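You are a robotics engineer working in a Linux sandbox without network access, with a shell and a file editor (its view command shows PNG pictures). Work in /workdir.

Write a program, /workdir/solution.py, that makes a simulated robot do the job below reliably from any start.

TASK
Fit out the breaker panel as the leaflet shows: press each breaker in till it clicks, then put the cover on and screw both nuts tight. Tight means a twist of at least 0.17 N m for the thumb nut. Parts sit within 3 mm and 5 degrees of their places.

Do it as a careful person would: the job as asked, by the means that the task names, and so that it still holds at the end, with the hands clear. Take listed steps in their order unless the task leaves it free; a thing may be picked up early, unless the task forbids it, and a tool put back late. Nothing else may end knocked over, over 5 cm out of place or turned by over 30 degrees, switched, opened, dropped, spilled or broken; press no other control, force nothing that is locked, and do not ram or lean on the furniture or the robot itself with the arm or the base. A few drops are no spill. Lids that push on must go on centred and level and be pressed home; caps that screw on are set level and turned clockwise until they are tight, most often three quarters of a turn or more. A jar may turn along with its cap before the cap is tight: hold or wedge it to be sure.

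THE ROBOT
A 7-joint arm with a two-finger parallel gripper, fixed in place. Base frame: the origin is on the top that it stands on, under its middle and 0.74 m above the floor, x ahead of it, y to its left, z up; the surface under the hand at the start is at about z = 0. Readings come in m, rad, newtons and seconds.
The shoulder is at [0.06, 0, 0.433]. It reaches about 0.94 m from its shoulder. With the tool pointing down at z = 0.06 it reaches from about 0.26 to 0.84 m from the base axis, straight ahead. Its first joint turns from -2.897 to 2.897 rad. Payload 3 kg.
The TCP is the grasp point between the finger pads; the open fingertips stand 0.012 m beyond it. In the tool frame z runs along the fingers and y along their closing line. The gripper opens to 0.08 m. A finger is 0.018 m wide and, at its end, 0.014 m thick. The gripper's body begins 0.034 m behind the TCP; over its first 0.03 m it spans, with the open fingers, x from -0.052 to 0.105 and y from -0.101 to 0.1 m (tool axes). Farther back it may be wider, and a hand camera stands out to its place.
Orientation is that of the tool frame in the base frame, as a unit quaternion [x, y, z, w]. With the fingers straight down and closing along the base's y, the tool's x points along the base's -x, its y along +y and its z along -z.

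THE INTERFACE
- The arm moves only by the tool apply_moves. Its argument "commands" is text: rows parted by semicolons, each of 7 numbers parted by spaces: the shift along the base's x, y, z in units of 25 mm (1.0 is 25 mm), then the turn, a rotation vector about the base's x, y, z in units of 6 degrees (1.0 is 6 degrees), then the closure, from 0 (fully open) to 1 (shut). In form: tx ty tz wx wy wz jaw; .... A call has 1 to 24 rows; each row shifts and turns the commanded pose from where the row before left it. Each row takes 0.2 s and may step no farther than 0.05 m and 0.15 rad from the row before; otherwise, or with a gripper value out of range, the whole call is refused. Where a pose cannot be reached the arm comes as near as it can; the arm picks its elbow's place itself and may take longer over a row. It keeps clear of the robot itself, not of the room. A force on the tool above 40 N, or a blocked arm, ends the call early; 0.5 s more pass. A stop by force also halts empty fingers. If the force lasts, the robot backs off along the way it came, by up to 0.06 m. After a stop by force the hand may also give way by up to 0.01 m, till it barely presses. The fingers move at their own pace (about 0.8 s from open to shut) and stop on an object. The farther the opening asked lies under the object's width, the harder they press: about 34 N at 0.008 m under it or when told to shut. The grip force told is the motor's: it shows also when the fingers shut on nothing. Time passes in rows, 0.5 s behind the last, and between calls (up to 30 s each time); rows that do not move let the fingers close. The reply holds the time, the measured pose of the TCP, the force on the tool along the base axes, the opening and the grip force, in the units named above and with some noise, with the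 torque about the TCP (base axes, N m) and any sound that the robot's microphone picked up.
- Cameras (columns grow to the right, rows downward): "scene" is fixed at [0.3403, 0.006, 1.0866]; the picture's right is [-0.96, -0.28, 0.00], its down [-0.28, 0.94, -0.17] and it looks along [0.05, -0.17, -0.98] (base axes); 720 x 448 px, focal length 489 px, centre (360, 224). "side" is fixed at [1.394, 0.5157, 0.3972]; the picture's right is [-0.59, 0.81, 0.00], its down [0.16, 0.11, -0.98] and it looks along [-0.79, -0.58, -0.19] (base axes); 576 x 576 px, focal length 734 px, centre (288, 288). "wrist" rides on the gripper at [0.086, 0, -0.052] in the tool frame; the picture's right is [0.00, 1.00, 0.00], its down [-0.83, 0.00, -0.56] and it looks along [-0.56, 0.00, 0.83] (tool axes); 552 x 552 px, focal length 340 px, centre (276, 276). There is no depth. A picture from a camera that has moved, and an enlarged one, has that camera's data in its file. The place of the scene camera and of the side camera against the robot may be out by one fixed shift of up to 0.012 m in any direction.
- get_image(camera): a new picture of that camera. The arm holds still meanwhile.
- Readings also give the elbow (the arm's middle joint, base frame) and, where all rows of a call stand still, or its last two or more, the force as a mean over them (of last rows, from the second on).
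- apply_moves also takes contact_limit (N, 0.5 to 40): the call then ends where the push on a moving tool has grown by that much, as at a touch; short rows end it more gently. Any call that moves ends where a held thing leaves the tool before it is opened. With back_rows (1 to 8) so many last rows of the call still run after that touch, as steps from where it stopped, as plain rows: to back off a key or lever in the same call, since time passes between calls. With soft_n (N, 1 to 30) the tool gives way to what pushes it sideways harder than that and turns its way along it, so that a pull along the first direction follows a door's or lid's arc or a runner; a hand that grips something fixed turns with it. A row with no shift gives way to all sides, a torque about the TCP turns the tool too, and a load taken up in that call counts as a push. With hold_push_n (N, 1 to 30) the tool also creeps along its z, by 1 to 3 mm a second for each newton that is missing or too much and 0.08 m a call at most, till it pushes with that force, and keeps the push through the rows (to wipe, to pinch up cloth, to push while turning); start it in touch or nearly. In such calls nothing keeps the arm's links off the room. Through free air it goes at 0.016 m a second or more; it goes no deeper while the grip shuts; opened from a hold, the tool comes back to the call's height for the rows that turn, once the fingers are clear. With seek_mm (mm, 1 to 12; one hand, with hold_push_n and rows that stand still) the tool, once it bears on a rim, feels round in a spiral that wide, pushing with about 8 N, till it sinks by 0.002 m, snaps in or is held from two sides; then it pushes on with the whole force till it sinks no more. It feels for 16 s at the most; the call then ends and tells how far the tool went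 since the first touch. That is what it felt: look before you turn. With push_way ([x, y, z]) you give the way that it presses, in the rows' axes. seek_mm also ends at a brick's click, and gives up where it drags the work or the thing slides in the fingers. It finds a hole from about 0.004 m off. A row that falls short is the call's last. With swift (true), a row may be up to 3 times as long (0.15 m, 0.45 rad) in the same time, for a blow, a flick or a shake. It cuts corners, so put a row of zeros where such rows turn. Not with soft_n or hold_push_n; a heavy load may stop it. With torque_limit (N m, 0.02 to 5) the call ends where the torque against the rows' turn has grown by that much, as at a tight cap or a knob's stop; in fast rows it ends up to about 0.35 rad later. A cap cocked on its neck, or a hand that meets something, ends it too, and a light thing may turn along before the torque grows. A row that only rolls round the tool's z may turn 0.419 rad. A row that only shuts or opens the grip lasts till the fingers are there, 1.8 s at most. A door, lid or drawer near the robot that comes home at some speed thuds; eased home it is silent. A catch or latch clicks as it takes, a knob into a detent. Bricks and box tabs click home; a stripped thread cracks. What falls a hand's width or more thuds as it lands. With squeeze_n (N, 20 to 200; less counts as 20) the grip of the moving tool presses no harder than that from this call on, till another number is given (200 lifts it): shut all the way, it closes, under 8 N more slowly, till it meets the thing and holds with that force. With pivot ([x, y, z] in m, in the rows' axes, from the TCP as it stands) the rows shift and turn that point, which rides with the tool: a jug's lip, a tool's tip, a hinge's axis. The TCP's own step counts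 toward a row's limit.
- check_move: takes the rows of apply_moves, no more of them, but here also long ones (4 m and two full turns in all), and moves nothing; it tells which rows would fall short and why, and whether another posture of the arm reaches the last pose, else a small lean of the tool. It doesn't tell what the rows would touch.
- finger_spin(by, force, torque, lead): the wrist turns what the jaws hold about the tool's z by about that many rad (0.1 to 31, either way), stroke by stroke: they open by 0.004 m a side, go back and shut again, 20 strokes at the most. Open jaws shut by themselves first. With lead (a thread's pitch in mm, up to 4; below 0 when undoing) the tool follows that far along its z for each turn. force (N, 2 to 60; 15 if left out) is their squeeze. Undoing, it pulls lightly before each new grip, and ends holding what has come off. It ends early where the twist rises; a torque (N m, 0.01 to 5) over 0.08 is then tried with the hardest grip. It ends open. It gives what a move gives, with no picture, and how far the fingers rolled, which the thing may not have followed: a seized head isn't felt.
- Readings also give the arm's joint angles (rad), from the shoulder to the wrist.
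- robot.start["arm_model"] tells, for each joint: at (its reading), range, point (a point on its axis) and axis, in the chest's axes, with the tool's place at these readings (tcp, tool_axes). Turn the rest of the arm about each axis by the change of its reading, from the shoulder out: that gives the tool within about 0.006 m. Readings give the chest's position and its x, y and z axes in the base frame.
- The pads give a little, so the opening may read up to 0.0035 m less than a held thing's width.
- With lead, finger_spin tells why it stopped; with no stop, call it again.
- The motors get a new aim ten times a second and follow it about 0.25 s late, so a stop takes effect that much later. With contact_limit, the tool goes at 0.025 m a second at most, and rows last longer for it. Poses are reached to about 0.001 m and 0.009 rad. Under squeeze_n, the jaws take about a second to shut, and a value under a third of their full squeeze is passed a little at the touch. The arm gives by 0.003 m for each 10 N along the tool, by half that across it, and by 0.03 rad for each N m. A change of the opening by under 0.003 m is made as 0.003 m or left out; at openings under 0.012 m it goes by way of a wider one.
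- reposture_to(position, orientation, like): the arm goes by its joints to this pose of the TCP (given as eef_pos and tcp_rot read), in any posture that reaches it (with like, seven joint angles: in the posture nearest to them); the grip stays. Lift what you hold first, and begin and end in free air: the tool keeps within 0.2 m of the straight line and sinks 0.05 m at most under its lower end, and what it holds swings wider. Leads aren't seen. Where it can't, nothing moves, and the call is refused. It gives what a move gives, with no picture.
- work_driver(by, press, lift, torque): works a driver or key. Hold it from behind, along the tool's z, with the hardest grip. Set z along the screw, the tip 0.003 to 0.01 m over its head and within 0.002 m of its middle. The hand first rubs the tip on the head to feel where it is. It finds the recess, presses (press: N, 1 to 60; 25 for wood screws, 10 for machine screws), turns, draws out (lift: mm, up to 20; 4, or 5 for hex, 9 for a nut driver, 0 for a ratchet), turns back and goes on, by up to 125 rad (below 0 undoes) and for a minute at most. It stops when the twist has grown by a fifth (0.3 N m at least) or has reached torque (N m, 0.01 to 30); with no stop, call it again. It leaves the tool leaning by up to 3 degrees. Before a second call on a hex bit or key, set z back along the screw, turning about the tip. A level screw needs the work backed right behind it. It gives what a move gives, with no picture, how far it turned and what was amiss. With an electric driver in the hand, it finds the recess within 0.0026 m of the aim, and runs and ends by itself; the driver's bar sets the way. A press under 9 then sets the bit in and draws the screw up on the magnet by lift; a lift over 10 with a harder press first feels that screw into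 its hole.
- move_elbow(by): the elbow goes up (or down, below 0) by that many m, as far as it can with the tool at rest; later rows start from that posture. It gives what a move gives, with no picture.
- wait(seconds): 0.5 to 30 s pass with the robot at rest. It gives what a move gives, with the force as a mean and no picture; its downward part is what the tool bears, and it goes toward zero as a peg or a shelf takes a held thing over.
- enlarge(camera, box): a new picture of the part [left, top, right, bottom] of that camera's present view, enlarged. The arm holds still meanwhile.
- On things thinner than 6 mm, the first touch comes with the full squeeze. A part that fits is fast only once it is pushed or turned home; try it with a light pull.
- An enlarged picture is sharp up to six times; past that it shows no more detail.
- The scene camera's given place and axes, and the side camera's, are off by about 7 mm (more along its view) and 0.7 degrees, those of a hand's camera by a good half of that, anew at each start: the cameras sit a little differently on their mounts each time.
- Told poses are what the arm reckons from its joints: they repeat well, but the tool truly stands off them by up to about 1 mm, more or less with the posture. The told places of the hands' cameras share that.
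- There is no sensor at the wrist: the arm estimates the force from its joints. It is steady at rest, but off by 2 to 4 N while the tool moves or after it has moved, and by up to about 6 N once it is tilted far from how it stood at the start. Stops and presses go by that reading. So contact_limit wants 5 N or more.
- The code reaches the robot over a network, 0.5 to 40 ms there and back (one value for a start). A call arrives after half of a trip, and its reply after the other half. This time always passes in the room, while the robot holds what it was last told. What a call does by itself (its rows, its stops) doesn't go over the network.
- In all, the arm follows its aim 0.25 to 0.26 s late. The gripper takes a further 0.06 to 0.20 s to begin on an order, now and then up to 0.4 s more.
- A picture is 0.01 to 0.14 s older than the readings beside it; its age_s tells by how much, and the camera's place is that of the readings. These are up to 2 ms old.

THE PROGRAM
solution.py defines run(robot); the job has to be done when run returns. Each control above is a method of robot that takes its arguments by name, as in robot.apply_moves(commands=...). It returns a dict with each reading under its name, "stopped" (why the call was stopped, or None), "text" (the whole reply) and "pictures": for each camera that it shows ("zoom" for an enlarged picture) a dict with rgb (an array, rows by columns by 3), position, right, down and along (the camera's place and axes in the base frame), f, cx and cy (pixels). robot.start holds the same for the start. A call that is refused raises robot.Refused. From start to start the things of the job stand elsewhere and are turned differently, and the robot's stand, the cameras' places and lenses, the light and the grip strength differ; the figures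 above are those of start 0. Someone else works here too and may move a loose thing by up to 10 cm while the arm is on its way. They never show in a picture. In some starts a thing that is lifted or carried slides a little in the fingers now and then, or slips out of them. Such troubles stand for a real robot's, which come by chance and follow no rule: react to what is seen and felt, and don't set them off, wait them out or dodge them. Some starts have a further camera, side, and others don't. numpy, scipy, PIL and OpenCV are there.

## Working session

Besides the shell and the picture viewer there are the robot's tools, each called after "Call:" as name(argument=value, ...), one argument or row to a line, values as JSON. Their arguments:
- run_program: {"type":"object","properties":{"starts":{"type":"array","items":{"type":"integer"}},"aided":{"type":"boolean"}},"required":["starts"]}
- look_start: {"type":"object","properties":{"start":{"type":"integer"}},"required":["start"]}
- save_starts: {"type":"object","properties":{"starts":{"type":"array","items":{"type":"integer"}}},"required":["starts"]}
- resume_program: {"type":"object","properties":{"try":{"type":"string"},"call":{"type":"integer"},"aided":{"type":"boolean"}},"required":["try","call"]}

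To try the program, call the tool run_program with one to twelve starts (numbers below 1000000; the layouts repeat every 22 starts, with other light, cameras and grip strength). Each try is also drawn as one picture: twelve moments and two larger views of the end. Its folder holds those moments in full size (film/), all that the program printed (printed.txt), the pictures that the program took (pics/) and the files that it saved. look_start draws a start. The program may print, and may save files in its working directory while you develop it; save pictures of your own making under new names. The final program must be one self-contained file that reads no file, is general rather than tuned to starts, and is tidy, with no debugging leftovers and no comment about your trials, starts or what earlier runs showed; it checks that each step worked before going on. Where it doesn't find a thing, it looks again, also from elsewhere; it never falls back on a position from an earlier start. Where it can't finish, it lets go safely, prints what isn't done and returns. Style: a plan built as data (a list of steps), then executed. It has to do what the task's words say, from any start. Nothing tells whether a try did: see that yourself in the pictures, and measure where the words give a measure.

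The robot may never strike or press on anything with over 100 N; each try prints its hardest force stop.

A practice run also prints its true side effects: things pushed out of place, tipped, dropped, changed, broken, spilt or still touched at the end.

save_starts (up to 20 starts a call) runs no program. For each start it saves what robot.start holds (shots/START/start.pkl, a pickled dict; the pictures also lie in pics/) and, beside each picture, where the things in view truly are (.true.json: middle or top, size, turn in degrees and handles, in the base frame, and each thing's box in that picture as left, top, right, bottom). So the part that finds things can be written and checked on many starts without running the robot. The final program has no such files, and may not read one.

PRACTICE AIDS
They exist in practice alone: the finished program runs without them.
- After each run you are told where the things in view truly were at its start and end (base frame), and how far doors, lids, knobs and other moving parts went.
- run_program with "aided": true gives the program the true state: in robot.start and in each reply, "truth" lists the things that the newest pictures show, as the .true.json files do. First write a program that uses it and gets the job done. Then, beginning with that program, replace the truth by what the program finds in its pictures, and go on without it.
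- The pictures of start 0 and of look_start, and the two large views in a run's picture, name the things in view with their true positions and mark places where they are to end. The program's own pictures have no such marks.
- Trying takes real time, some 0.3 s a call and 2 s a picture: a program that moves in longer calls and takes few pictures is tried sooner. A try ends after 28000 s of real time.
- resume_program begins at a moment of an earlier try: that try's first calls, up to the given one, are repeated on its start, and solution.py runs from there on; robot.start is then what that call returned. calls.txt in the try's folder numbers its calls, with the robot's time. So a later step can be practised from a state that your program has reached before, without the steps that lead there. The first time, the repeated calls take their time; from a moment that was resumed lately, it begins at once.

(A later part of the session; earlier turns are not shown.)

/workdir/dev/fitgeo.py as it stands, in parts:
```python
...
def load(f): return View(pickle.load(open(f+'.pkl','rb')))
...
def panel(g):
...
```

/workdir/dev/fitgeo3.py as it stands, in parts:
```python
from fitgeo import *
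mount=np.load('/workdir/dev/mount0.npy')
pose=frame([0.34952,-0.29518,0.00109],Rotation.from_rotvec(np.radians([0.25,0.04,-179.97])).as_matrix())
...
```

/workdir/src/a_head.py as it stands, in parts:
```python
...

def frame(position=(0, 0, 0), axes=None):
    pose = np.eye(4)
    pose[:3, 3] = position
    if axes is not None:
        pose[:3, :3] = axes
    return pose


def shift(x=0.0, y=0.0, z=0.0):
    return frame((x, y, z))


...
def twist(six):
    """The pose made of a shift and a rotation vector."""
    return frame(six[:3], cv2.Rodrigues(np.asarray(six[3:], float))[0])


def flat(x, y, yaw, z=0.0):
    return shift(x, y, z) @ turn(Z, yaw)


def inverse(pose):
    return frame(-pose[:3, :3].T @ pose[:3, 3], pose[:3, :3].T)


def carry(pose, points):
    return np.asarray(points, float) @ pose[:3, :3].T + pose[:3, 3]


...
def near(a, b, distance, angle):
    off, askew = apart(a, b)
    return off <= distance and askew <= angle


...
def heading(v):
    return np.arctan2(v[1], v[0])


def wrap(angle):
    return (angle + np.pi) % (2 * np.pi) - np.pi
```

View /workdir/v/m.png

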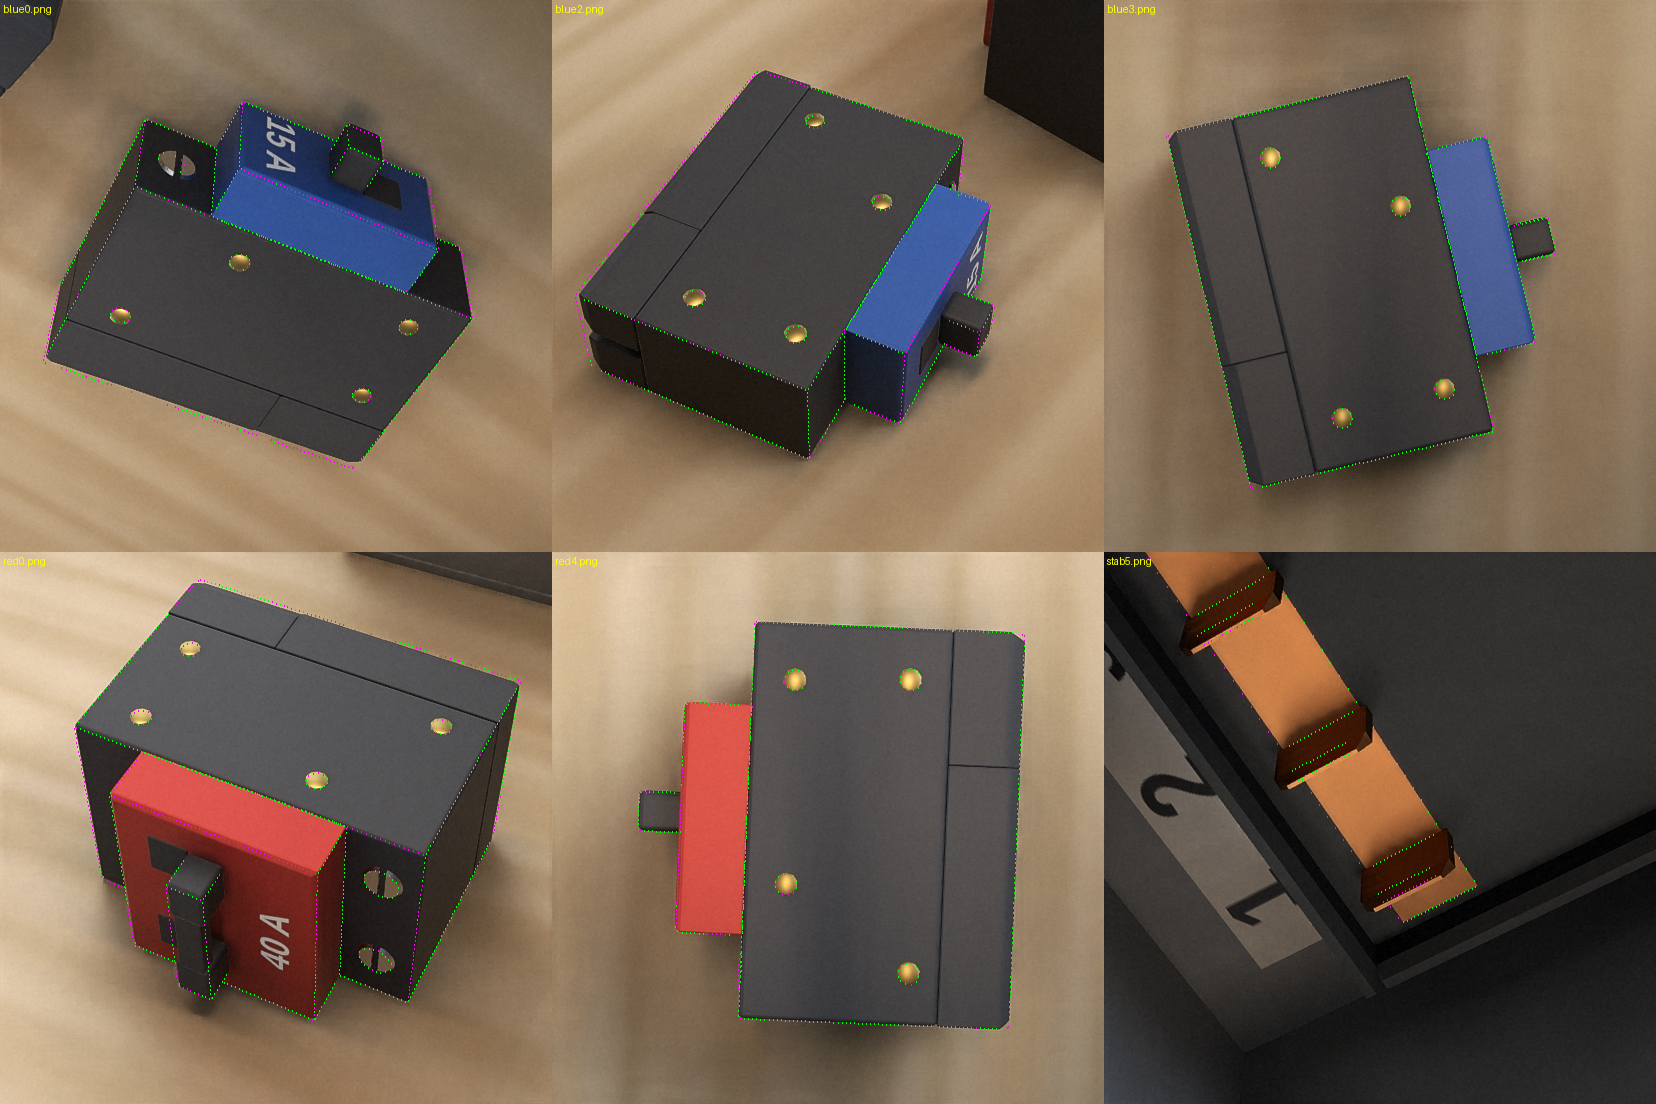

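```bash
cd /workdir; cat > src/b_shapes.py <<'EOF'
# ---------------------------------------------------------------- the kit (figures in mm)

def box(x0, x1, y0, y1, z0, z1):
    return np.array([[x0, y0, z0], [x1, y1, z1]]) * MM


def corners(solid):
    return np.array(list(product(*np.transpose(solid))))


def line(a, b):
    return [np.array([a, b]) * MM]


def outline(points):
    points = np.array(points) * MM
    return list(np.stack([points, np.roll(points, -1, 0)], 1))


def rectangle(x0, x1, y0, y1, z):
    return outline([(x0, y0, z), (x1, y0, z), (x1, y1, z), (x0, y1, z)])


def ring(centre, radius, u=X, v=Y, sides=12):
    angles = np.arange(sides)[:, None] * 2 * np.pi / sides
    radius *= 1 + (np.pi / sides) ** 2 / 3
    return outline(np.array(centre) + radius * (np.cos(angles) * u + np.sin(angles) * v))


def uprights(xs, ys, z0, z1):
    return [line((x, y, z0), (x, y, z1))[0] for x in xs for y in ys]


@dataclass
class Shape:
    edges: list                                  # what shows in a picture
    solids: list                                 # what hides edges
    hull: list = field(default_factory=list)     # what the hand keeps clear of


PITCH = 25.4 * MM
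TRAY_Z = 13.2 * MM
RIM_Z = 66.3 * MM
STUD_Z = 79.5 * MM
STUDS = {"front": (-80, -61), "back": (50, 61)}
SHOULDER_Z = 52 * MM
BREAKER_HEIGHT = 74 * MM
RIVETS = ((28, 22), (27, 44), (-12, 44), (-28, 20))
PLATE = 2 * MM
COVER_REST_Z = 18 * MM
HANDLE_Y = -52 * MM
NUT_RADIUS = 12.1 * MM
NUT_HEIGHT = 14 * MM


def panel_shape():
    edges = (rectangle(-119, 119, -78, 78, 66.3) + rectangle(-116, 116, -75, 75, 66.3)
             + rectangle(-119, 119, -78, 78, 0) + rectangle(-100.2, 100.2, 17.8, 32.2, 13.4)
             + rectangle(-39.8, 89.8, -65.9, -57.1, 17) + rectangle(-101.7, 101.7, 45.7, 62.1, 3.6))
    solids = [box(-119, 119, -78, -75, 0, 66.3), box(-119, 119, 75, 78, 0, 66.3),
              box(-119, -116, -78, 78, 0, 66.3), box(116, 119, -78, 78, 0, 66.3),
              box(-119, 119, -78, 78, -5, 3.6), box(-39.8, 89.8, -65.9, -57.1, 0, 17)]
    solids += [box(-108, 108, -43, -38.5, 0, 20), box(-108, 108, 38.5, 43, 0, 20),
               box(-108, -102, -43, 43, 0, 20), box(102, 108, -43, 43, 0, 20)]
    hull = solids[:4] + [box(-119, 119, -78, 78, 0, 23), box(-141, 141, -12, 12, 0, 8)]
    for x in (np.arange(8) - 3.5) * PITCH / MM:
        solids.append(box(x - 1.3, x + 1.3, 17, 33, 0, 23))
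    for x, y in STUDS.values():
        inner, outer = np.sign(y) * 52, np.sign(y) * 75
        edges += rectangle(x - 11, x + 11, inner, outer, 66.3) + ring((x, y, 79.5), 2)
        fittings = [box(x - 11, x + 11, *sorted((inner, outer)), 64, 66.3),
                    box(x - 2.7, x + 2.7, y - 2.7, y + 2.7, 60, 79.3)]
        solids += fittings
        hull += fittings
    return Shape(edges, solids, hull)


def breaker_shape(poles):
    """Origin under the middle, x across, y towards the bus bar, z towards the toggle."""
    half = poles * 12.7 - 0.45
    toggle = poles * 12.7 - 8.7
    solids = [box(-half, half, -38, 38, 0, 52), box(-half, half, -22, 22, 52, 64.7),
              box(-toggle, toggle, -3, 5, 64.7, 74)]
    edges = (rectangle(-half, half, -37.9, 37.9, 51.9) + rectangle(1 - half, half - 1, -37, 37, 0.4)
             + uprights((-half, half), (-37.9, 37.9), 3, 52)
             + rectangle(-half, half, -21.9, 21.9, 64.6) + uprights((-half, half), (-21.9, 21.9), 52, 64)
             + [line((-half, y, 52), (half, y, 52))[0] for y in (-22, 22)])
    for x, (y, z) in product((-half, half), RIVETS):
        edges += ring((x, y, z), 2.05, Y, Z)
    return Shape(edges, solids, solids)


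def cover_shape():
    edges = (rectangle(-120.9, 120.9, -79.9, 79.9, 2) + rectangle(-103, 103, -23.7, 23.7, 2)
             + rectangle(-101.2, 101.2, 26.6, 39.7, 2) + rectangle(45, 105.2, -68.9, -40.8, 2)
             + rectangle(-19.6, 19.6, -57.7, -46.3, 23.4) + uprights((-19.6, 19.6), (-57.7, -46.3), 4, 22))
    for x, y in STUDS.values():
        edges += ring((x, y, 2), 3.6)
    solids = [box(-121, 121, -80, -23.7, 0, 2), box(-121, 121, 23.7, 80, 0, 2),
              box(-121, -103, -80, 80, 0, 2), box(103, 121, -80, 80, 0, 2), box(-20, 20, -58, -46, 0, 24)]
    return Shape(edges, solids, [box(-121, 121, -80, 80, 0, 2), solids[-1]])


def nut_shape():
    edges = ring((0, 0, 14), 12, sides=24) + ring((0, 0, 14), 3.25)
    return Shape(edges, [box(-9, 9, -9, 9, 0, 14)], [box(-12.5, 12.5, -12.5, 12.5, 0, 14)])


PANEL = panel_shape()
COVER = cover_shape()
NUT = nut_shape()
POLES = {"red": 2, "yellow": 2, "green": 1, "blue": 1}
BREAKERS = {colour: breaker_shape(poles) for colour, poles in POLES.items()}


EOF
cat > src/c_vision.py <<'EOF'
# ---------------------------------------------------------------- pictures and edge fitting

def hidden(points, eye, solids):
    """Which points lie behind one of the boxes, seen from the eye."""
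    solids = np.asarray(solids)
    way = eye - points
    way = np.where(np.abs(way) < 1e-9, 1e-9, way)[:, None]
    low = (solids[:, 0] + 0.3 * MM - points[:, None]) / way
    high = (solids[:, 1] - 0.3 * MM - points[:, None]) / way
    enter, leave = np.minimum(low, high).max(2), np.maximum(low, high).min(2)
    return ((enter < leave) & (leave > 0) & (enter < 1)).any(1)


def ramp(value, low, high):
    return np.clip((value - low) / (high - low), 0, 1)


class View:
    """A picture, its camera, and the things that block its sight as (pose, boxes)."""

    def __init__(self, picture, mount=None, blinds=()):
        self.rgb = np.asarray(picture["rgb"])
        self.size = np.array(self.rgb.shape[1::-1])
        self.focal = float(picture["f"])
        self.centre = np.array([picture["cx"], picture["cy"]], float)
        axes = np.array([picture["right"], picture["down"], picture["along"]]).T
        self.told = frame(picture["position"], Rotation.from_matrix(axes).as_matrix())
        self.pose = self.told if mount is None else self.told @ mount
        self.blinds = list(blinds)
        smooth = cv2.GaussianBlur(self.rgb.astype(np.float32), (0, 0), 0.7)
        self.tone = np.sqrt(smooth + 8)
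        red, green, blue = np.log(smooth + 12).transpose(2, 0, 1)
        # Lightness, red against blue, and green against both: a colour cast only shifts these.
        self.tint = np.dstack([(red + green + blue) / 3, red - blue, 2 * green - red - blue])

    @property
    def eye(self):
        return self.pose[:3, 3]

    def project(self, points):
        local = carry(inverse(self.pose), points)
        return self.centre + self.focal * local[..., :2] / np.maximum(local[..., 2:], 1e-4)

    def on_level(self, pixels, z):
        pixels = np.asarray(pixels, float)
        rays = np.concatenate([(pixels - self.centre) / self.focal, np.ones(pixels.shape[:-1] + (1,))], -1)
        rays = rays @ self.pose[:3, :3].T
        return self.eye + rays * (z - self.eye[2]) / np.minimum(rays[..., 2:], -1e-3)

    def scale(self, point):
        """Pixels to the metre at that point."""
        return self.focal / max((point - self.eye) @ self.pose[:3, 2], 0.02)

    def shows(self, points, blinds=(), border=2):
        pixels = self.project(points)
        seen = ((pixels > border) & (pixels < self.size - border)).all(-1)
        for pose, solids in [*self.blinds, *blinds]:
            back = inverse(pose)
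            seen &= ~hidden(carry(back, points), carry(back, self.eye), solids)
        return seen

    def read(self, image, pixels, smoothing=cv2.INTER_LINEAR):
        grid = np.clip(np.asarray(pixels) - 0.5, -10, 10000).astype(np.float32)
        grid = grid if grid.ndim == 3 else grid[:, None]
        values = cv2.remap(image, grid[..., 0], grid[..., 1], smoothing, borderMode=cv2.BORDER_REPLICATE)
        return values if np.ndim(pixels) == 3 else values[:, 0]


def match_edges(view, shape, pose, reach, blinds):
    """Points on the model's visible edges with the picture's edge that lies within reach of each."""
    edges = carry(pose, shape.edges)
    ends = view.project(edges)
    counts = np.clip(np.linalg.norm(ends[:, 1] - ends[:, 0], axis=1) / 4, 1, 70).astype(int)
    which = np.repeat(np.arange(len(edges)), counts)
    share = np.concatenate([(np.arange(n) + 0.5) / n for n in counts])[:, None]
    span = edges[which, 1] - edges[which, 0]
    points = edges[which, 0] + share * span
    seen = view.shows(points, [(pose, shape.solids), *blinds], reach + 2)
    points, span = points[seen], span[seen]
    if len(points) < 8:
        return None
    pixels = view.project(points)
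    along = view.project(points + 1e-3 * span) - pixels
    along /= np.linalg.norm(along, axis=1, keepdims=True) + 1e-12
    across = along[:, ::-1] * [-1, 1]
    steps = np.arange(-reach - 1, reach + 1.01, 0.5)
    track = pixels[:, None] + steps[:, None] * across[:, None]
    profile = sum(view.read(view.tone, track + side * along[:, None], cv2.INTER_CUBIC) for side in (-1.3, 0, 1.3))
    slope = np.linalg.norm(profile[:, 2:] - profile[:, :-2], axis=2) / 3
    inner, steps = slope[:, 1:-1], steps[2:-2]
    merit = np.sqrt(inner) * np.exp(-(steps / reach) ** 2) * (inner >= slope[:, :-2]) * (inner > slope[:, 2:])
    best, rows = merit.argmax(1), np.arange(len(points))
    before, peak, after = slope[rows, best], slope[rows, best + 1], slope[rows, best + 2]
    offset = steps[best] + np.clip(0.25 * (before - after) / np.minimum(before - 2 * peak + after, -1e-6), -0.5, 0.5)
    weight = ramp(peak, 0.1, 0.45) * (merit.max(1) > 0)
    return carry(inverse(pose), points), pixels + offset[:, None] * across, across, weight


def edge_errors(view, pose, matches):
    """Misses in pixels, and how they change as the thing or the camera shifts and turns."""
    model, found, across, _ = matches
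    points = carry(pose, model)
    local = carry(inverse(view.pose), points)
    flat_on = local[:, :2] / local[:, 2:]
    miss = ((view.centre + view.focal * flat_on - found) * across).sum(1)
    pull = np.column_stack([across, -(across * flat_on).sum(1)]) * view.focal / local[:, 2:]
    in_base = pull @ view.pose[:3, :3].T
    return (miss, np.hstack([in_base, np.cross(points - pose[:3, 3], in_base)]),
            -np.hstack([pull, np.cross(local, pull)]))


def nudged(pose, six):
    """The pose shifted and turned about its own origin, along the base's axes."""
    return frame(pose[:3, 3] + six[:3], twist(six)[:3, :3] @ pose[:3, :3])


@dataclass
class Fit:
    pose: np.ndarray
    support: float = 0.0     # share of the visible model edges that the picture confirms
    points: int = 0


def leeway(slide, spin, rise=0.3 * MM, tilt=0.2 * DEG):
    return np.array([slide, slide, rise, tilt, tilt, spin])


def fit(views, shape, start, slack, blinds=(), reach=4 * MM):
    """Move a model onto the edges in the pictures; slack is how far the start may be off."""
    change, result = np.zeros(6), Fit(start)
    for share in (1, 0.7, 0.45, 0.3, 0.2, 0.1, 0):
        pose = nudged(start, change)
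        reaches = [np.clip(round(share * reach * v.scale(pose[:3, 3])), 2, 30) for v in views]
        found = [(v, r, match_edges(v, shape, pose, r, blinds)) for v, r in zip(views, reaches)]
        found = [entry for entry in found if entry[2]]
        if not found:
            return Fit(start)
        for _ in range(3):
            normal, pull, hits = np.diag(4 / slack ** 2), 4 * change / slack ** 2, []
            for view, pixels, matches in found:
                miss, by_pose, _ = edge_errors(view, nudged(start, change), matches)
                weight = matches[3] / (1 + (miss / (0.3 * pixels)) ** 2)
                normal = normal + by_pose.T @ (by_pose * weight[:, None])
                pull = pull + by_pose.T @ (weight * miss)
                hits.append(matches[3] * (np.abs(miss) < max(0.9, 0.4 * MM * view.scale(pose[:3, 3]))))
            change = change - np.linalg.solve(normal, pull)
        hits = np.concatenate(hits)
        result = Fit(nudged(start, change), hits.mean(), len(hits))
    return result


def calibrate(views, panel):
    """The wrist camera's place on its mount and the panel's pose, from views of the panel."""
    stiffness = 4 / np.r_[leeway(0.05, 0.2, 1.5 * MM, 0.25 * DEG), [3 * MM] * 2, 5 * MM, [0.4 * DEG] * 3,
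                          np.tile([0.1 * MM] * 3 + [0.02 * DEG] * 3, len(views))] ** 2
    state = np.zeros(len(stiffness))
    cameras = [fit([view], PANEL, panel, leeway(0.02, 0.1, 0.01, 1 * DEG), reach=8 * MM) for view in views]
    for view, single in zip(views, cameras):
        view.matches = match_edges(view, PANEL, single.pose, 2, ()) if single.support > 0.5 else None
    for spread in (30, 10, 3, 1, 0.5, 0.5, 0.5):
        normal, pull = np.diag(stiffness), stiffness * state
        for k, view in enumerate(views):
            if view.matches:
                own = slice(12 + 6 * k, 18 + 6 * k)
                view.pose = view.told @ twist(state[6:12] + state[own])
                miss, by_pose, by_camera = edge_errors(view, nudged(panel, state[:6]), view.matches)
                slopes = np.zeros((len(miss), len(state)))
                slopes[:, :6], slopes[:, 6:12], slopes[:, own] = by_pose, by_camera, by_camera
                weight = view.matches[3] / (1 + (miss / spread) ** 2)
                normal += slopes.T @ (slopes * weight[:, None])
                pull += slopes.T @ (weight * miss)
        state -= np.linalg.solve(normal, pull)
    return twist(state[6:12]), nudged(panel, state[:6]), sum(bool(view.matches) for view in views)


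EOF
cat > src/d_find.py <<'EOF'
# ---------------------------------------------------------------- finding things

LIGHT, WARM, GREEN = range(3)


def likely_places(view, z, centre, size, merit, count):
    """The best poses on a level for a pattern; merit(patch) scores it from the mean tints of rectangles."""
    step = 4 * MM
    ticks = np.arange(-size / 2, size / 2, step)
    grid = np.dstack([*np.meshgrid(ticks, ticks), np.zeros((len(ticks),) * 2)])
    found = []
    for yaw in np.arange(0, 360, 4) * DEG:
        level = flat(centre[0], centre[1], yaw, z)
        pixels = view.project(carry(level, grid))
        plan = view.read(view.tint, pixels)

        def patch(x0, x1, y0, y1):
            mean = cv2.blur(plan, (int((x1 - x0) * MM / step) | 1, int((y1 - y0) * MM / step) | 1))
            return np.roll(mean, (-round((y0 + y1) / 2 * MM / step), -round((x0 + x1) / 2 * MM / step)), (0, 1))

        score = np.where(((pixels > 0) & (pixels < view.size)).all(-1), merit(patch), -9)
        for _ in range(2):
            row, column = np.unravel_index(score.argmax(), score.shape)
            found.append((score[row, column], level @ shift(ticks[column], ticks[row], -z)))
            score[max(row - 10, 0):row + 10, max(column - 10, 0):column + 10] = -9
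    places = []
    for _, pose in sorted(found, key=lambda entry: -entry[0]):
        if len(places) < count and not any(near(pose, other, 15 * MM, 15 * DEG) for other in places):
            places.append(pose)
    return places


def panel_merit(patch):
    """A copper strip on a dark tray."""
    scores = []
    for x0, x1 in ((-98, -32), (-32, 32), (32, 98)):
        strip, tray, rail = patch(x0, x1, 20, 30), patch(x0, x1, -16, 12), patch(x0, x1, 37, 43)
        scores.append(np.minimum(strip[..., WARM] - np.maximum(tray[..., WARM], rail[..., WARM]), 0.6)
                      + 0.3 * np.clip(strip[..., LIGHT] - tray[..., LIGHT], -1, 0.5)
                      + 0.3 * np.clip(patch(x0, x1, -70, -46)[..., LIGHT] - tray[..., LIGHT], -1, 0.3))
    ends = np.maximum(patch(-118, -106, 20, 30)[..., WARM], patch(106, 118, 20, 30)[..., WARM])
    return np.mean(scores, 0) + 0.5 * np.min(scores, 0) + 0.3 * np.minimum(patch(-98, 98, 20, 30)[..., WARM] - ends, 0.5)


def cover_merit(patch):
    """A grey plate with a yellow sticker, a black handle and a white strip."""
    plate = (patch(-110, -30, -72, -32) + patch(-110, 110, 46, 74)) / 2
    sticker, handle, strip = patch(50, 100, -65, -45), patch(-16, 16, -57, -47), patch(-98, 98, 29, 37)
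    return (np.minimum(sticker[..., GREEN] - plate[..., GREEN], 0.7)
            + 0.5 * np.minimum(sticker[..., WARM] - plate[..., WARM], 1)
            + np.minimum(plate[..., LIGHT] - handle[..., LIGHT], 0.5)
            + 1.5 * np.minimum(strip[..., LIGHT] - plate[..., LIGHT], 0.3)
            - np.abs(strip[..., WARM] - plate[..., WARM]) / 2)


def best_fit(fits):
    return max(fits, key=lambda result: result.support * min(result.points, 100), default=Fit(np.eye(4)))


def find_panel(view):
    centre = view.on_level(view.centre, 0)
    places = likely_places(view, TRAY_Z, centre, 1.5, panel_merit, 5)
    return best_fit(fit([view], PANEL, place @ shift(x), leeway(0.03, 0.1, 8 * MM, 0.7 * DEG), reach=7 * MM)
                    for place in places for x in (-8 * MM, 0, 8 * MM))


def find_cover(view, around, blinds):
    places = likely_places(view, COVER_REST_Z + PLATE, around, 0.9, cover_merit, 4)
    return best_fit(fit([view], COVER, place @ shift(z=COVER_REST_Z), leeway(0.03, 0.1, 3 * MM, 1 * DEG), blinds, 8 * MM)
                    for place in places)


EOF
cat > dev/lib.py <<'EOF'
import glob,pickle,json,os,time
import numpy as np
np.set_printoptions(precision=3,suppress=True,linewidth=200)
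exec(compile(''.join(open(f).read() for f in sorted(glob.glob('/workdir/src/*.py'))),'/workdir/dev/_all.py','exec'))
open('/workdir/dev/_all.py','w').write(''.join(open(f).read() for f in sorted(glob.glob('/workdir/src/*.py'))))
def start(s): return pickle.load(open(f'/workdir/shots/{s}/start.pkl','rb'))
def truth(s):
    th={}
    for f in glob.glob(f'/workdir/shots/{s}/pics/*.true.json'):
        for t in json.load(open(f))['things']: th.setdefault((t['name'],tuple(t['centre'])),t)
    return list(th.values())
def overlay(view,items,im=None,scale=1):
    if im is None: im=cv2.resize(view.rgb[...,::-1].copy(),None,fx=scale,fy=scale,interpolation=cv2.INTER_CUBIC)
    for shape,pose in items:
        m=match_edges(view,shape,pose,2,())
        if not m: continue
        u=view.project(carry(pose,m[0]))
        for p,q,w in zip(u,m[1],m[3]):
            c=(0,255,0) if w>0.3 and np.linalg.norm(p-q)<1 else (255,0,255)
            cv2.rectangle(im,(int(p[0]*scale),int(p[1]*scale)),(int(p[0]*scale),int(p[1]*scale)+1),c,-1)
    return im
EOF
cat > dev/t_panel.py <<'EOF'
from lib import *
out={}
for s in range(22):
    d=start(s); v=View(d['pictures']['scene']); t=time.time()
    f=find_panel(v); P=f.pose; back=inverse(P)
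    T={t['name']:t for t in truth(s)}
    c=find_cover(v,carry(P,[0.26,0,0]),[(P,PANEL.solids)])
    lf=T.get('panel leaflet'); cv=T['panel cover']
    yaw=heading(P[:3,0])/DEG
    print(s,'%.2f %d'%(f.support,f.points),P[:3,3],round(yaw,1),'base',carry(back,[0.06,0,0])[:2],'leaflet',lf and (carry(back,lf['centre'])[:2],round(wrap((lf['yaw']-yaw)*DEG)/DEG)),'cover',carry(back,cv['centre'])[:2],round(wrap((cv['yaw']-yaw)*DEG)/DEG),'found %.2f'%c.support,(c.pose[:2,3]-cv['centre'][:2])*1000,round(wrap(heading(c.pose[:3,0])-cv['yaw']*DEG)/DEG),'%.1fs'%(time.time()-t))
    out[s]=P
pickle.dump(out,open('/workdir/dev/panels.pkl','wb'))
EOF
cd dev; python3 t_panel.py
```

```text
0 0.88 318 [ 0.347 -0.3   -0.006] -180.0 base [ 0.287 -0.3  ] leaflet (array([-0.035,  0.265]), -1) cover [0.231 0.002] -69 found 0.96 [-1.89  -3.621] 0 5.4s
1 0.73 304 [ 0.598  0.197 -0.003] -135.5 base [ 0.522 -0.237] leaflet None cover [ 0.217 -0.093] -108 found 0.59 [ 3.564 19.99 ] 0 3.4s
2 0.77 275 [ 0.288 -0.221 -0.009] 179.6 base [ 0.23  -0.219] leaflet (array([-0.034,  0.291]), 0) cover [0.251 0.051] -86 found 0.82 [-8.11  31.249] 0 4.7s
3 0.90 397 [ 0.303 -0.296  0.001] 180.0 base [ 0.243 -0.296] leaflet None cover [0.254 0.002] -67 found 0.93 [ 3.311 -1.053] 0 4.6s
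4 0.78 321 [0.533 0.184 0.005] -134.8 base [ 0.464 -0.206] leaflet (array([0.108, 0.214]), -11) cover [ 0.28  -0.109] -82 found 0.47 [ 0.632 -0.889] -3 4.5s
5 0.73 283 [0.526 0.11  0.   ] -135.3 base [ 0.408 -0.25 ] leaflet None cover [ 0.223 -0.077] -86 found 0.21 [358.301 403.793] -35 5.1s
6 0.80 331 [ 0.542  0.113 -0.012] -134.9 base [ 0.42  -0.261] leaflet (array([-0.007,  0.261]), 0) cover [ 0.218 -0.093] -113 found 0.21 [-462.528  237.339] -12 5.1s
7 0.83 355 [ 0.41  -0.243  0.001] 179.5 base [ 0.352 -0.24 ] leaflet None cover [0.216 0.026] -84 found 0.91 [10.807  4.494] 0 5.1s
8 0.45 336 [ 1.071  0.417 -0.005] 135.2 base [0.423 1.008] leaflet (array([-0.106,  0.525]), 91) cover [0.255 0.859] 0 found 0.26 [938.295 203.533] 41 5.2s
9 0.92 359 [ 0.299  0.449 -0.013] -89.9 base [ 0.448 -0.24 ] leaflet (array([0.077, 0.252]), 3) cover [ 0.205 -0.061] -95 found 0.61 [6.58  2.894] 1 5.1s
10 0.88 343 [ 0.53   0.118 -0.003] -134.6 base [ 0.414 -0.251] leaflet None cover [ 0.285 -0.043] -93 found 0.92 [3.659 8.871] 0 5.2s
11 0.86 373 [ 0.309  0.267 -0.006] -89.6 base [ 0.265 -0.251] leaflet (array([0.027, 0.247]), -2) cover [ 0.291 -0.051] -85 found 0.72 [12.412 18.822] 0 4.7s
12 0.76 277 [ 0.271  0.469 -0.004] -90.5 base [ 0.471 -0.207] leaflet (array([0.017, 0.295]), -1) cover [0.257 0.036] -76 found 0.96 [-27.106  20.736] -1 5.1s
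13 0.77 295 [ 0.295 -0.289 -0.009] -179.0 base [ 0.23  -0.293] leaflet None cover [ 0.234 -0.011] -69 found 0.99 [-5.61   2.632] 1 4.8s
14 0.86 356 [ 0.365 -0.29  -0.009] -179.3 base [ 0.301 -0.293] leaflet (array([0.055, 0.277]), 0) cover [ 0.288 -0.019] -89 found 0.85 [19.327  2.57 ] 1 5.1s
15 0.87 338 [ 0.364 -0.303  0.003] 179.5 base [ 0.307 -0.3  ] leaflet (array([-0.008,  0.262]), 0) cover [ 0.265 -0.035] -85 found 0.88 [14.251 -5.575] 0 3.8s
16 0.86 286 [ 0.496 -0.233 -0.01 ] 179.9 base [ 0.437 -0.233] leaflet (array([-0.013,  0.276]), 2) cover [ 0.225 -0.076] -124 found 0.97 [-0.977 13.412] 0 4.3s
17 0.81 244 [0.514 0.159 0.003] -134.2 base [ 0.431 -0.215] leaflet None cover [ 0.21  -0.054] -104 found 0.58 [-13.805 -26.544] 0 4.1s
18 0.90 354 [ 0.229 -0.308 -0.005] 179.9 base [ 0.169 -0.308] leaflet None cover [0.209 0.013] -85 found 0.91 [-21.456 -11.733] 0 3.7s
19 0.91 379 [ 0.522  0.183 -0.014] -135.2 base [ 0.457 -0.196] leaflet (array([0.01 , 0.276]), -1) cover [ 0.274 -0.052] -88 found 0.92 [0.151 6.246] 0 3.7s
20 0.76 291 [ 0.298 -0.297 -0.012] 179.8 base [ 0.238 -0.296] leaflet (array([0.052, 0.263]), -1) cover [ 0.275 -0.022] -86 found 0.85 [0.617 3.43 ] 0 3.5s
21 0.56 354 [ 0.536  0.111 -0.003] -134.7 base [ 0.414 -0.26 ] leaflet (array([0.088, 0.214]), 4) cover [ 0.243 -0.052] -102 found 0.32 [257.022 245.203] -103 3.9s
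```

```bash
cd /workdir; cat > dev/t_leaf.py <<'EOF'
from lib import *
from PIL import Image
mount=twist(np.load('mount0.npy'))
def loadpic(f):
    d={k:np.array(v) for k,v in json.load(open(f+'.json')).items()}; d['rgb']=np.array(Image.open(f+'.png').convert('RGB')); return d
v=View(loadpic('/workdir/runs/004_start0/pics/004_wrist'),mount)
L=flat(0.382,-0.565,179*DEG)
for nm,u,z in (('TL',(49.5,107),0.264),('TR',(501.5,106),0.264),('BL~',(150,413),0.001),('BR~',(400,416),0.001)):
    print(nm,carry(inverse(L),v.on_level(u,z))*1000)
def rect_face(v,L,res=0.001):
    a=np.arange(-0.23,0.23,res); b=np.arange(0.345,-0.015,-res); A,B=np.meshgrid(a,b)
    P=np.dstack([A,-0.0935+B*np.sin(35*DEG),0.002+B*np.cos(35*DEG)])
    return v.read(v.rgb,v.project(carry(L,P)),cv2.INTER_CUBIC)
im=rect_face(v,L,0.0005); cv2.imwrite('/workdir/v/m.png',im[...,::-1])
tiles=[]
P=pickle.load(open('panels.pkl','rb'))
for s in range(22):
    d=start(s); T={t['name']:t for t in truth(s)}
    if s==8: pose=flat(0.777,-0.029,-134*DEG)
    elif 'panel leaflet' in T: pose=flat(*T['panel leaflet']['centre'][:2],T['panel leaflet']['yaw']*DEG)
    else: pose=P[s]@shift(0.02,0.26)
    t=rect_face(View(d['pictures']['scene']),pose,0.0013).astype(float); t=np.clip(t*150/np.percentile(t,70),0,255).astype(np.uint8); cv2.putText(t,str(s),(5,20),0,0.7,(255,0,0),2); tiles.append(t)
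tiles+=[tiles[0]*0]*3
cv2.imwrite('/workdir/v/m2.png',np.vstack([np.hstack(tiles[i*5:i*5+5]) for i in range(5)])[...,::-1])
EOF
cd dev; python3 t_leaf.py
```

```text
TL [-216.956   69.61   264.   ]
TR [214.762  58.819 264.   ]
BL~ [-127.409  -92.944    1.   ]
BR~ [131.965 -94.362   1.   ]
```

View /workdir/v/m.png

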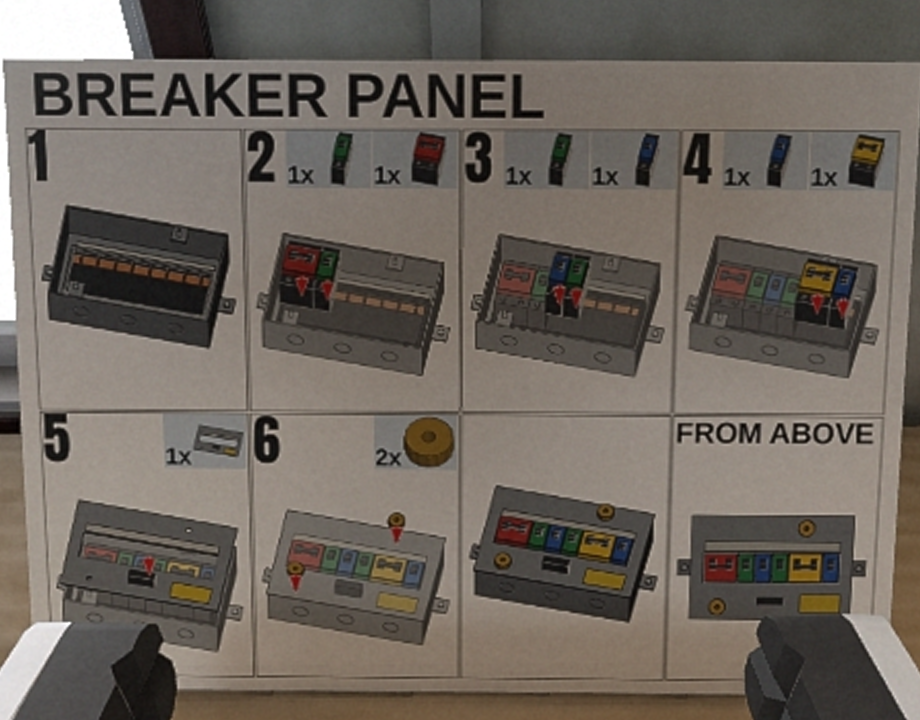

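View /workdir/v/m2.png

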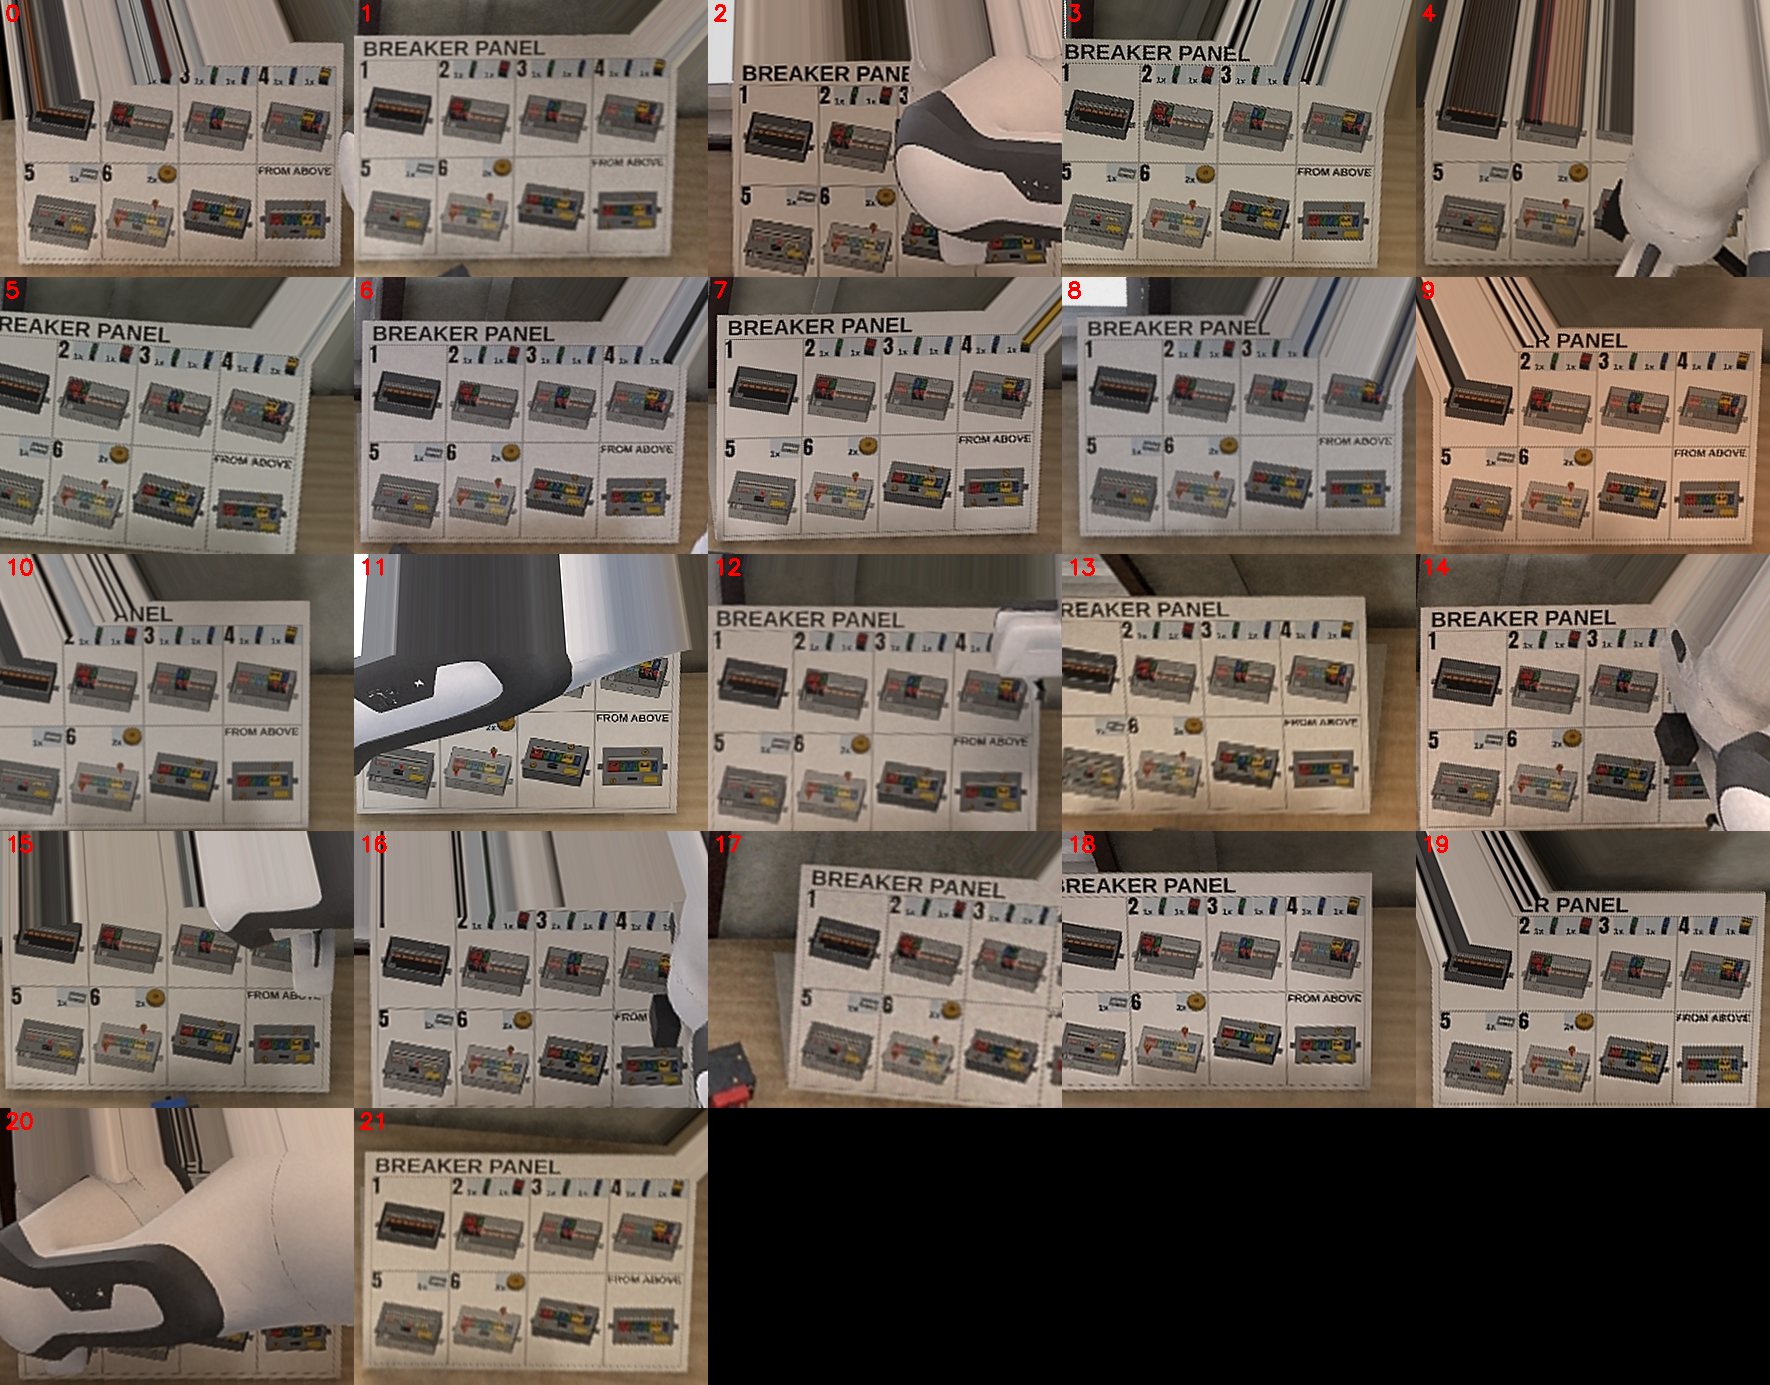

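```bash
cd /workdir; cat > dev/t_ped.py <<'EOF'
from lib import *
from PIL import Image
P=pickle.load(open('panels.pkl','rb'))
tiles=[]
for s in (2,4,6,11,12,13):
    d=start(s); v=View(d['pictures']['scene'])
    a=np.arange(-0.35,0.35,0.00125); A,B=np.meshgrid(a,-a)
    im=v.read(v.rgb,v.project(np.dstack([A,B,0*A+0.1])),cv2.INTER_CUBIC); im=(255*(im/255.)**0.6).astype(np.uint8)
    for k in range(-3,4):
        for j in range(-3,4): cv2.circle(im,(280+80*k,280+80*j),2,(255,0,0),-1)
    tiles.append(im)
cv2.imwrite('/workdir/v/m2.png',np.vstack([np.hstack(tiles[i*3:i*3+3]) for i in range(2)])[...,::-1])
mount=twist(np.load('mount0.npy'))
def loadpic(f):
    d={k:np.array(v) for k,v in json.load(open(f+'.json')).items()}; d['rgb']=np.array(Image.open(f+'.png').convert('RGB')); return d
v=View(loadpic('/workdir/runs/004_start0/pics/004_wrist'),mount)
L=flat(0.382,-0.565,178.7*DEG)
a=np.arange(-0.23,0.23,0.0005); b=np.arange(0.32,-0.02,-0.0005); A,B=np.meshgrid(a,b)
im=v.read(v.rgb,v.project(carry(L,np.dstack([A,-0.0945+B*np.sin(30*DEG),0.001+B*np.cos(30*DEG)]))),cv2.INTER_CUBIC)
cv2.imwrite('/workdir/v/m.png',im[...,::-1])
EOF
cd dev; python3 t_ped.py
```

```text
(no output)
```

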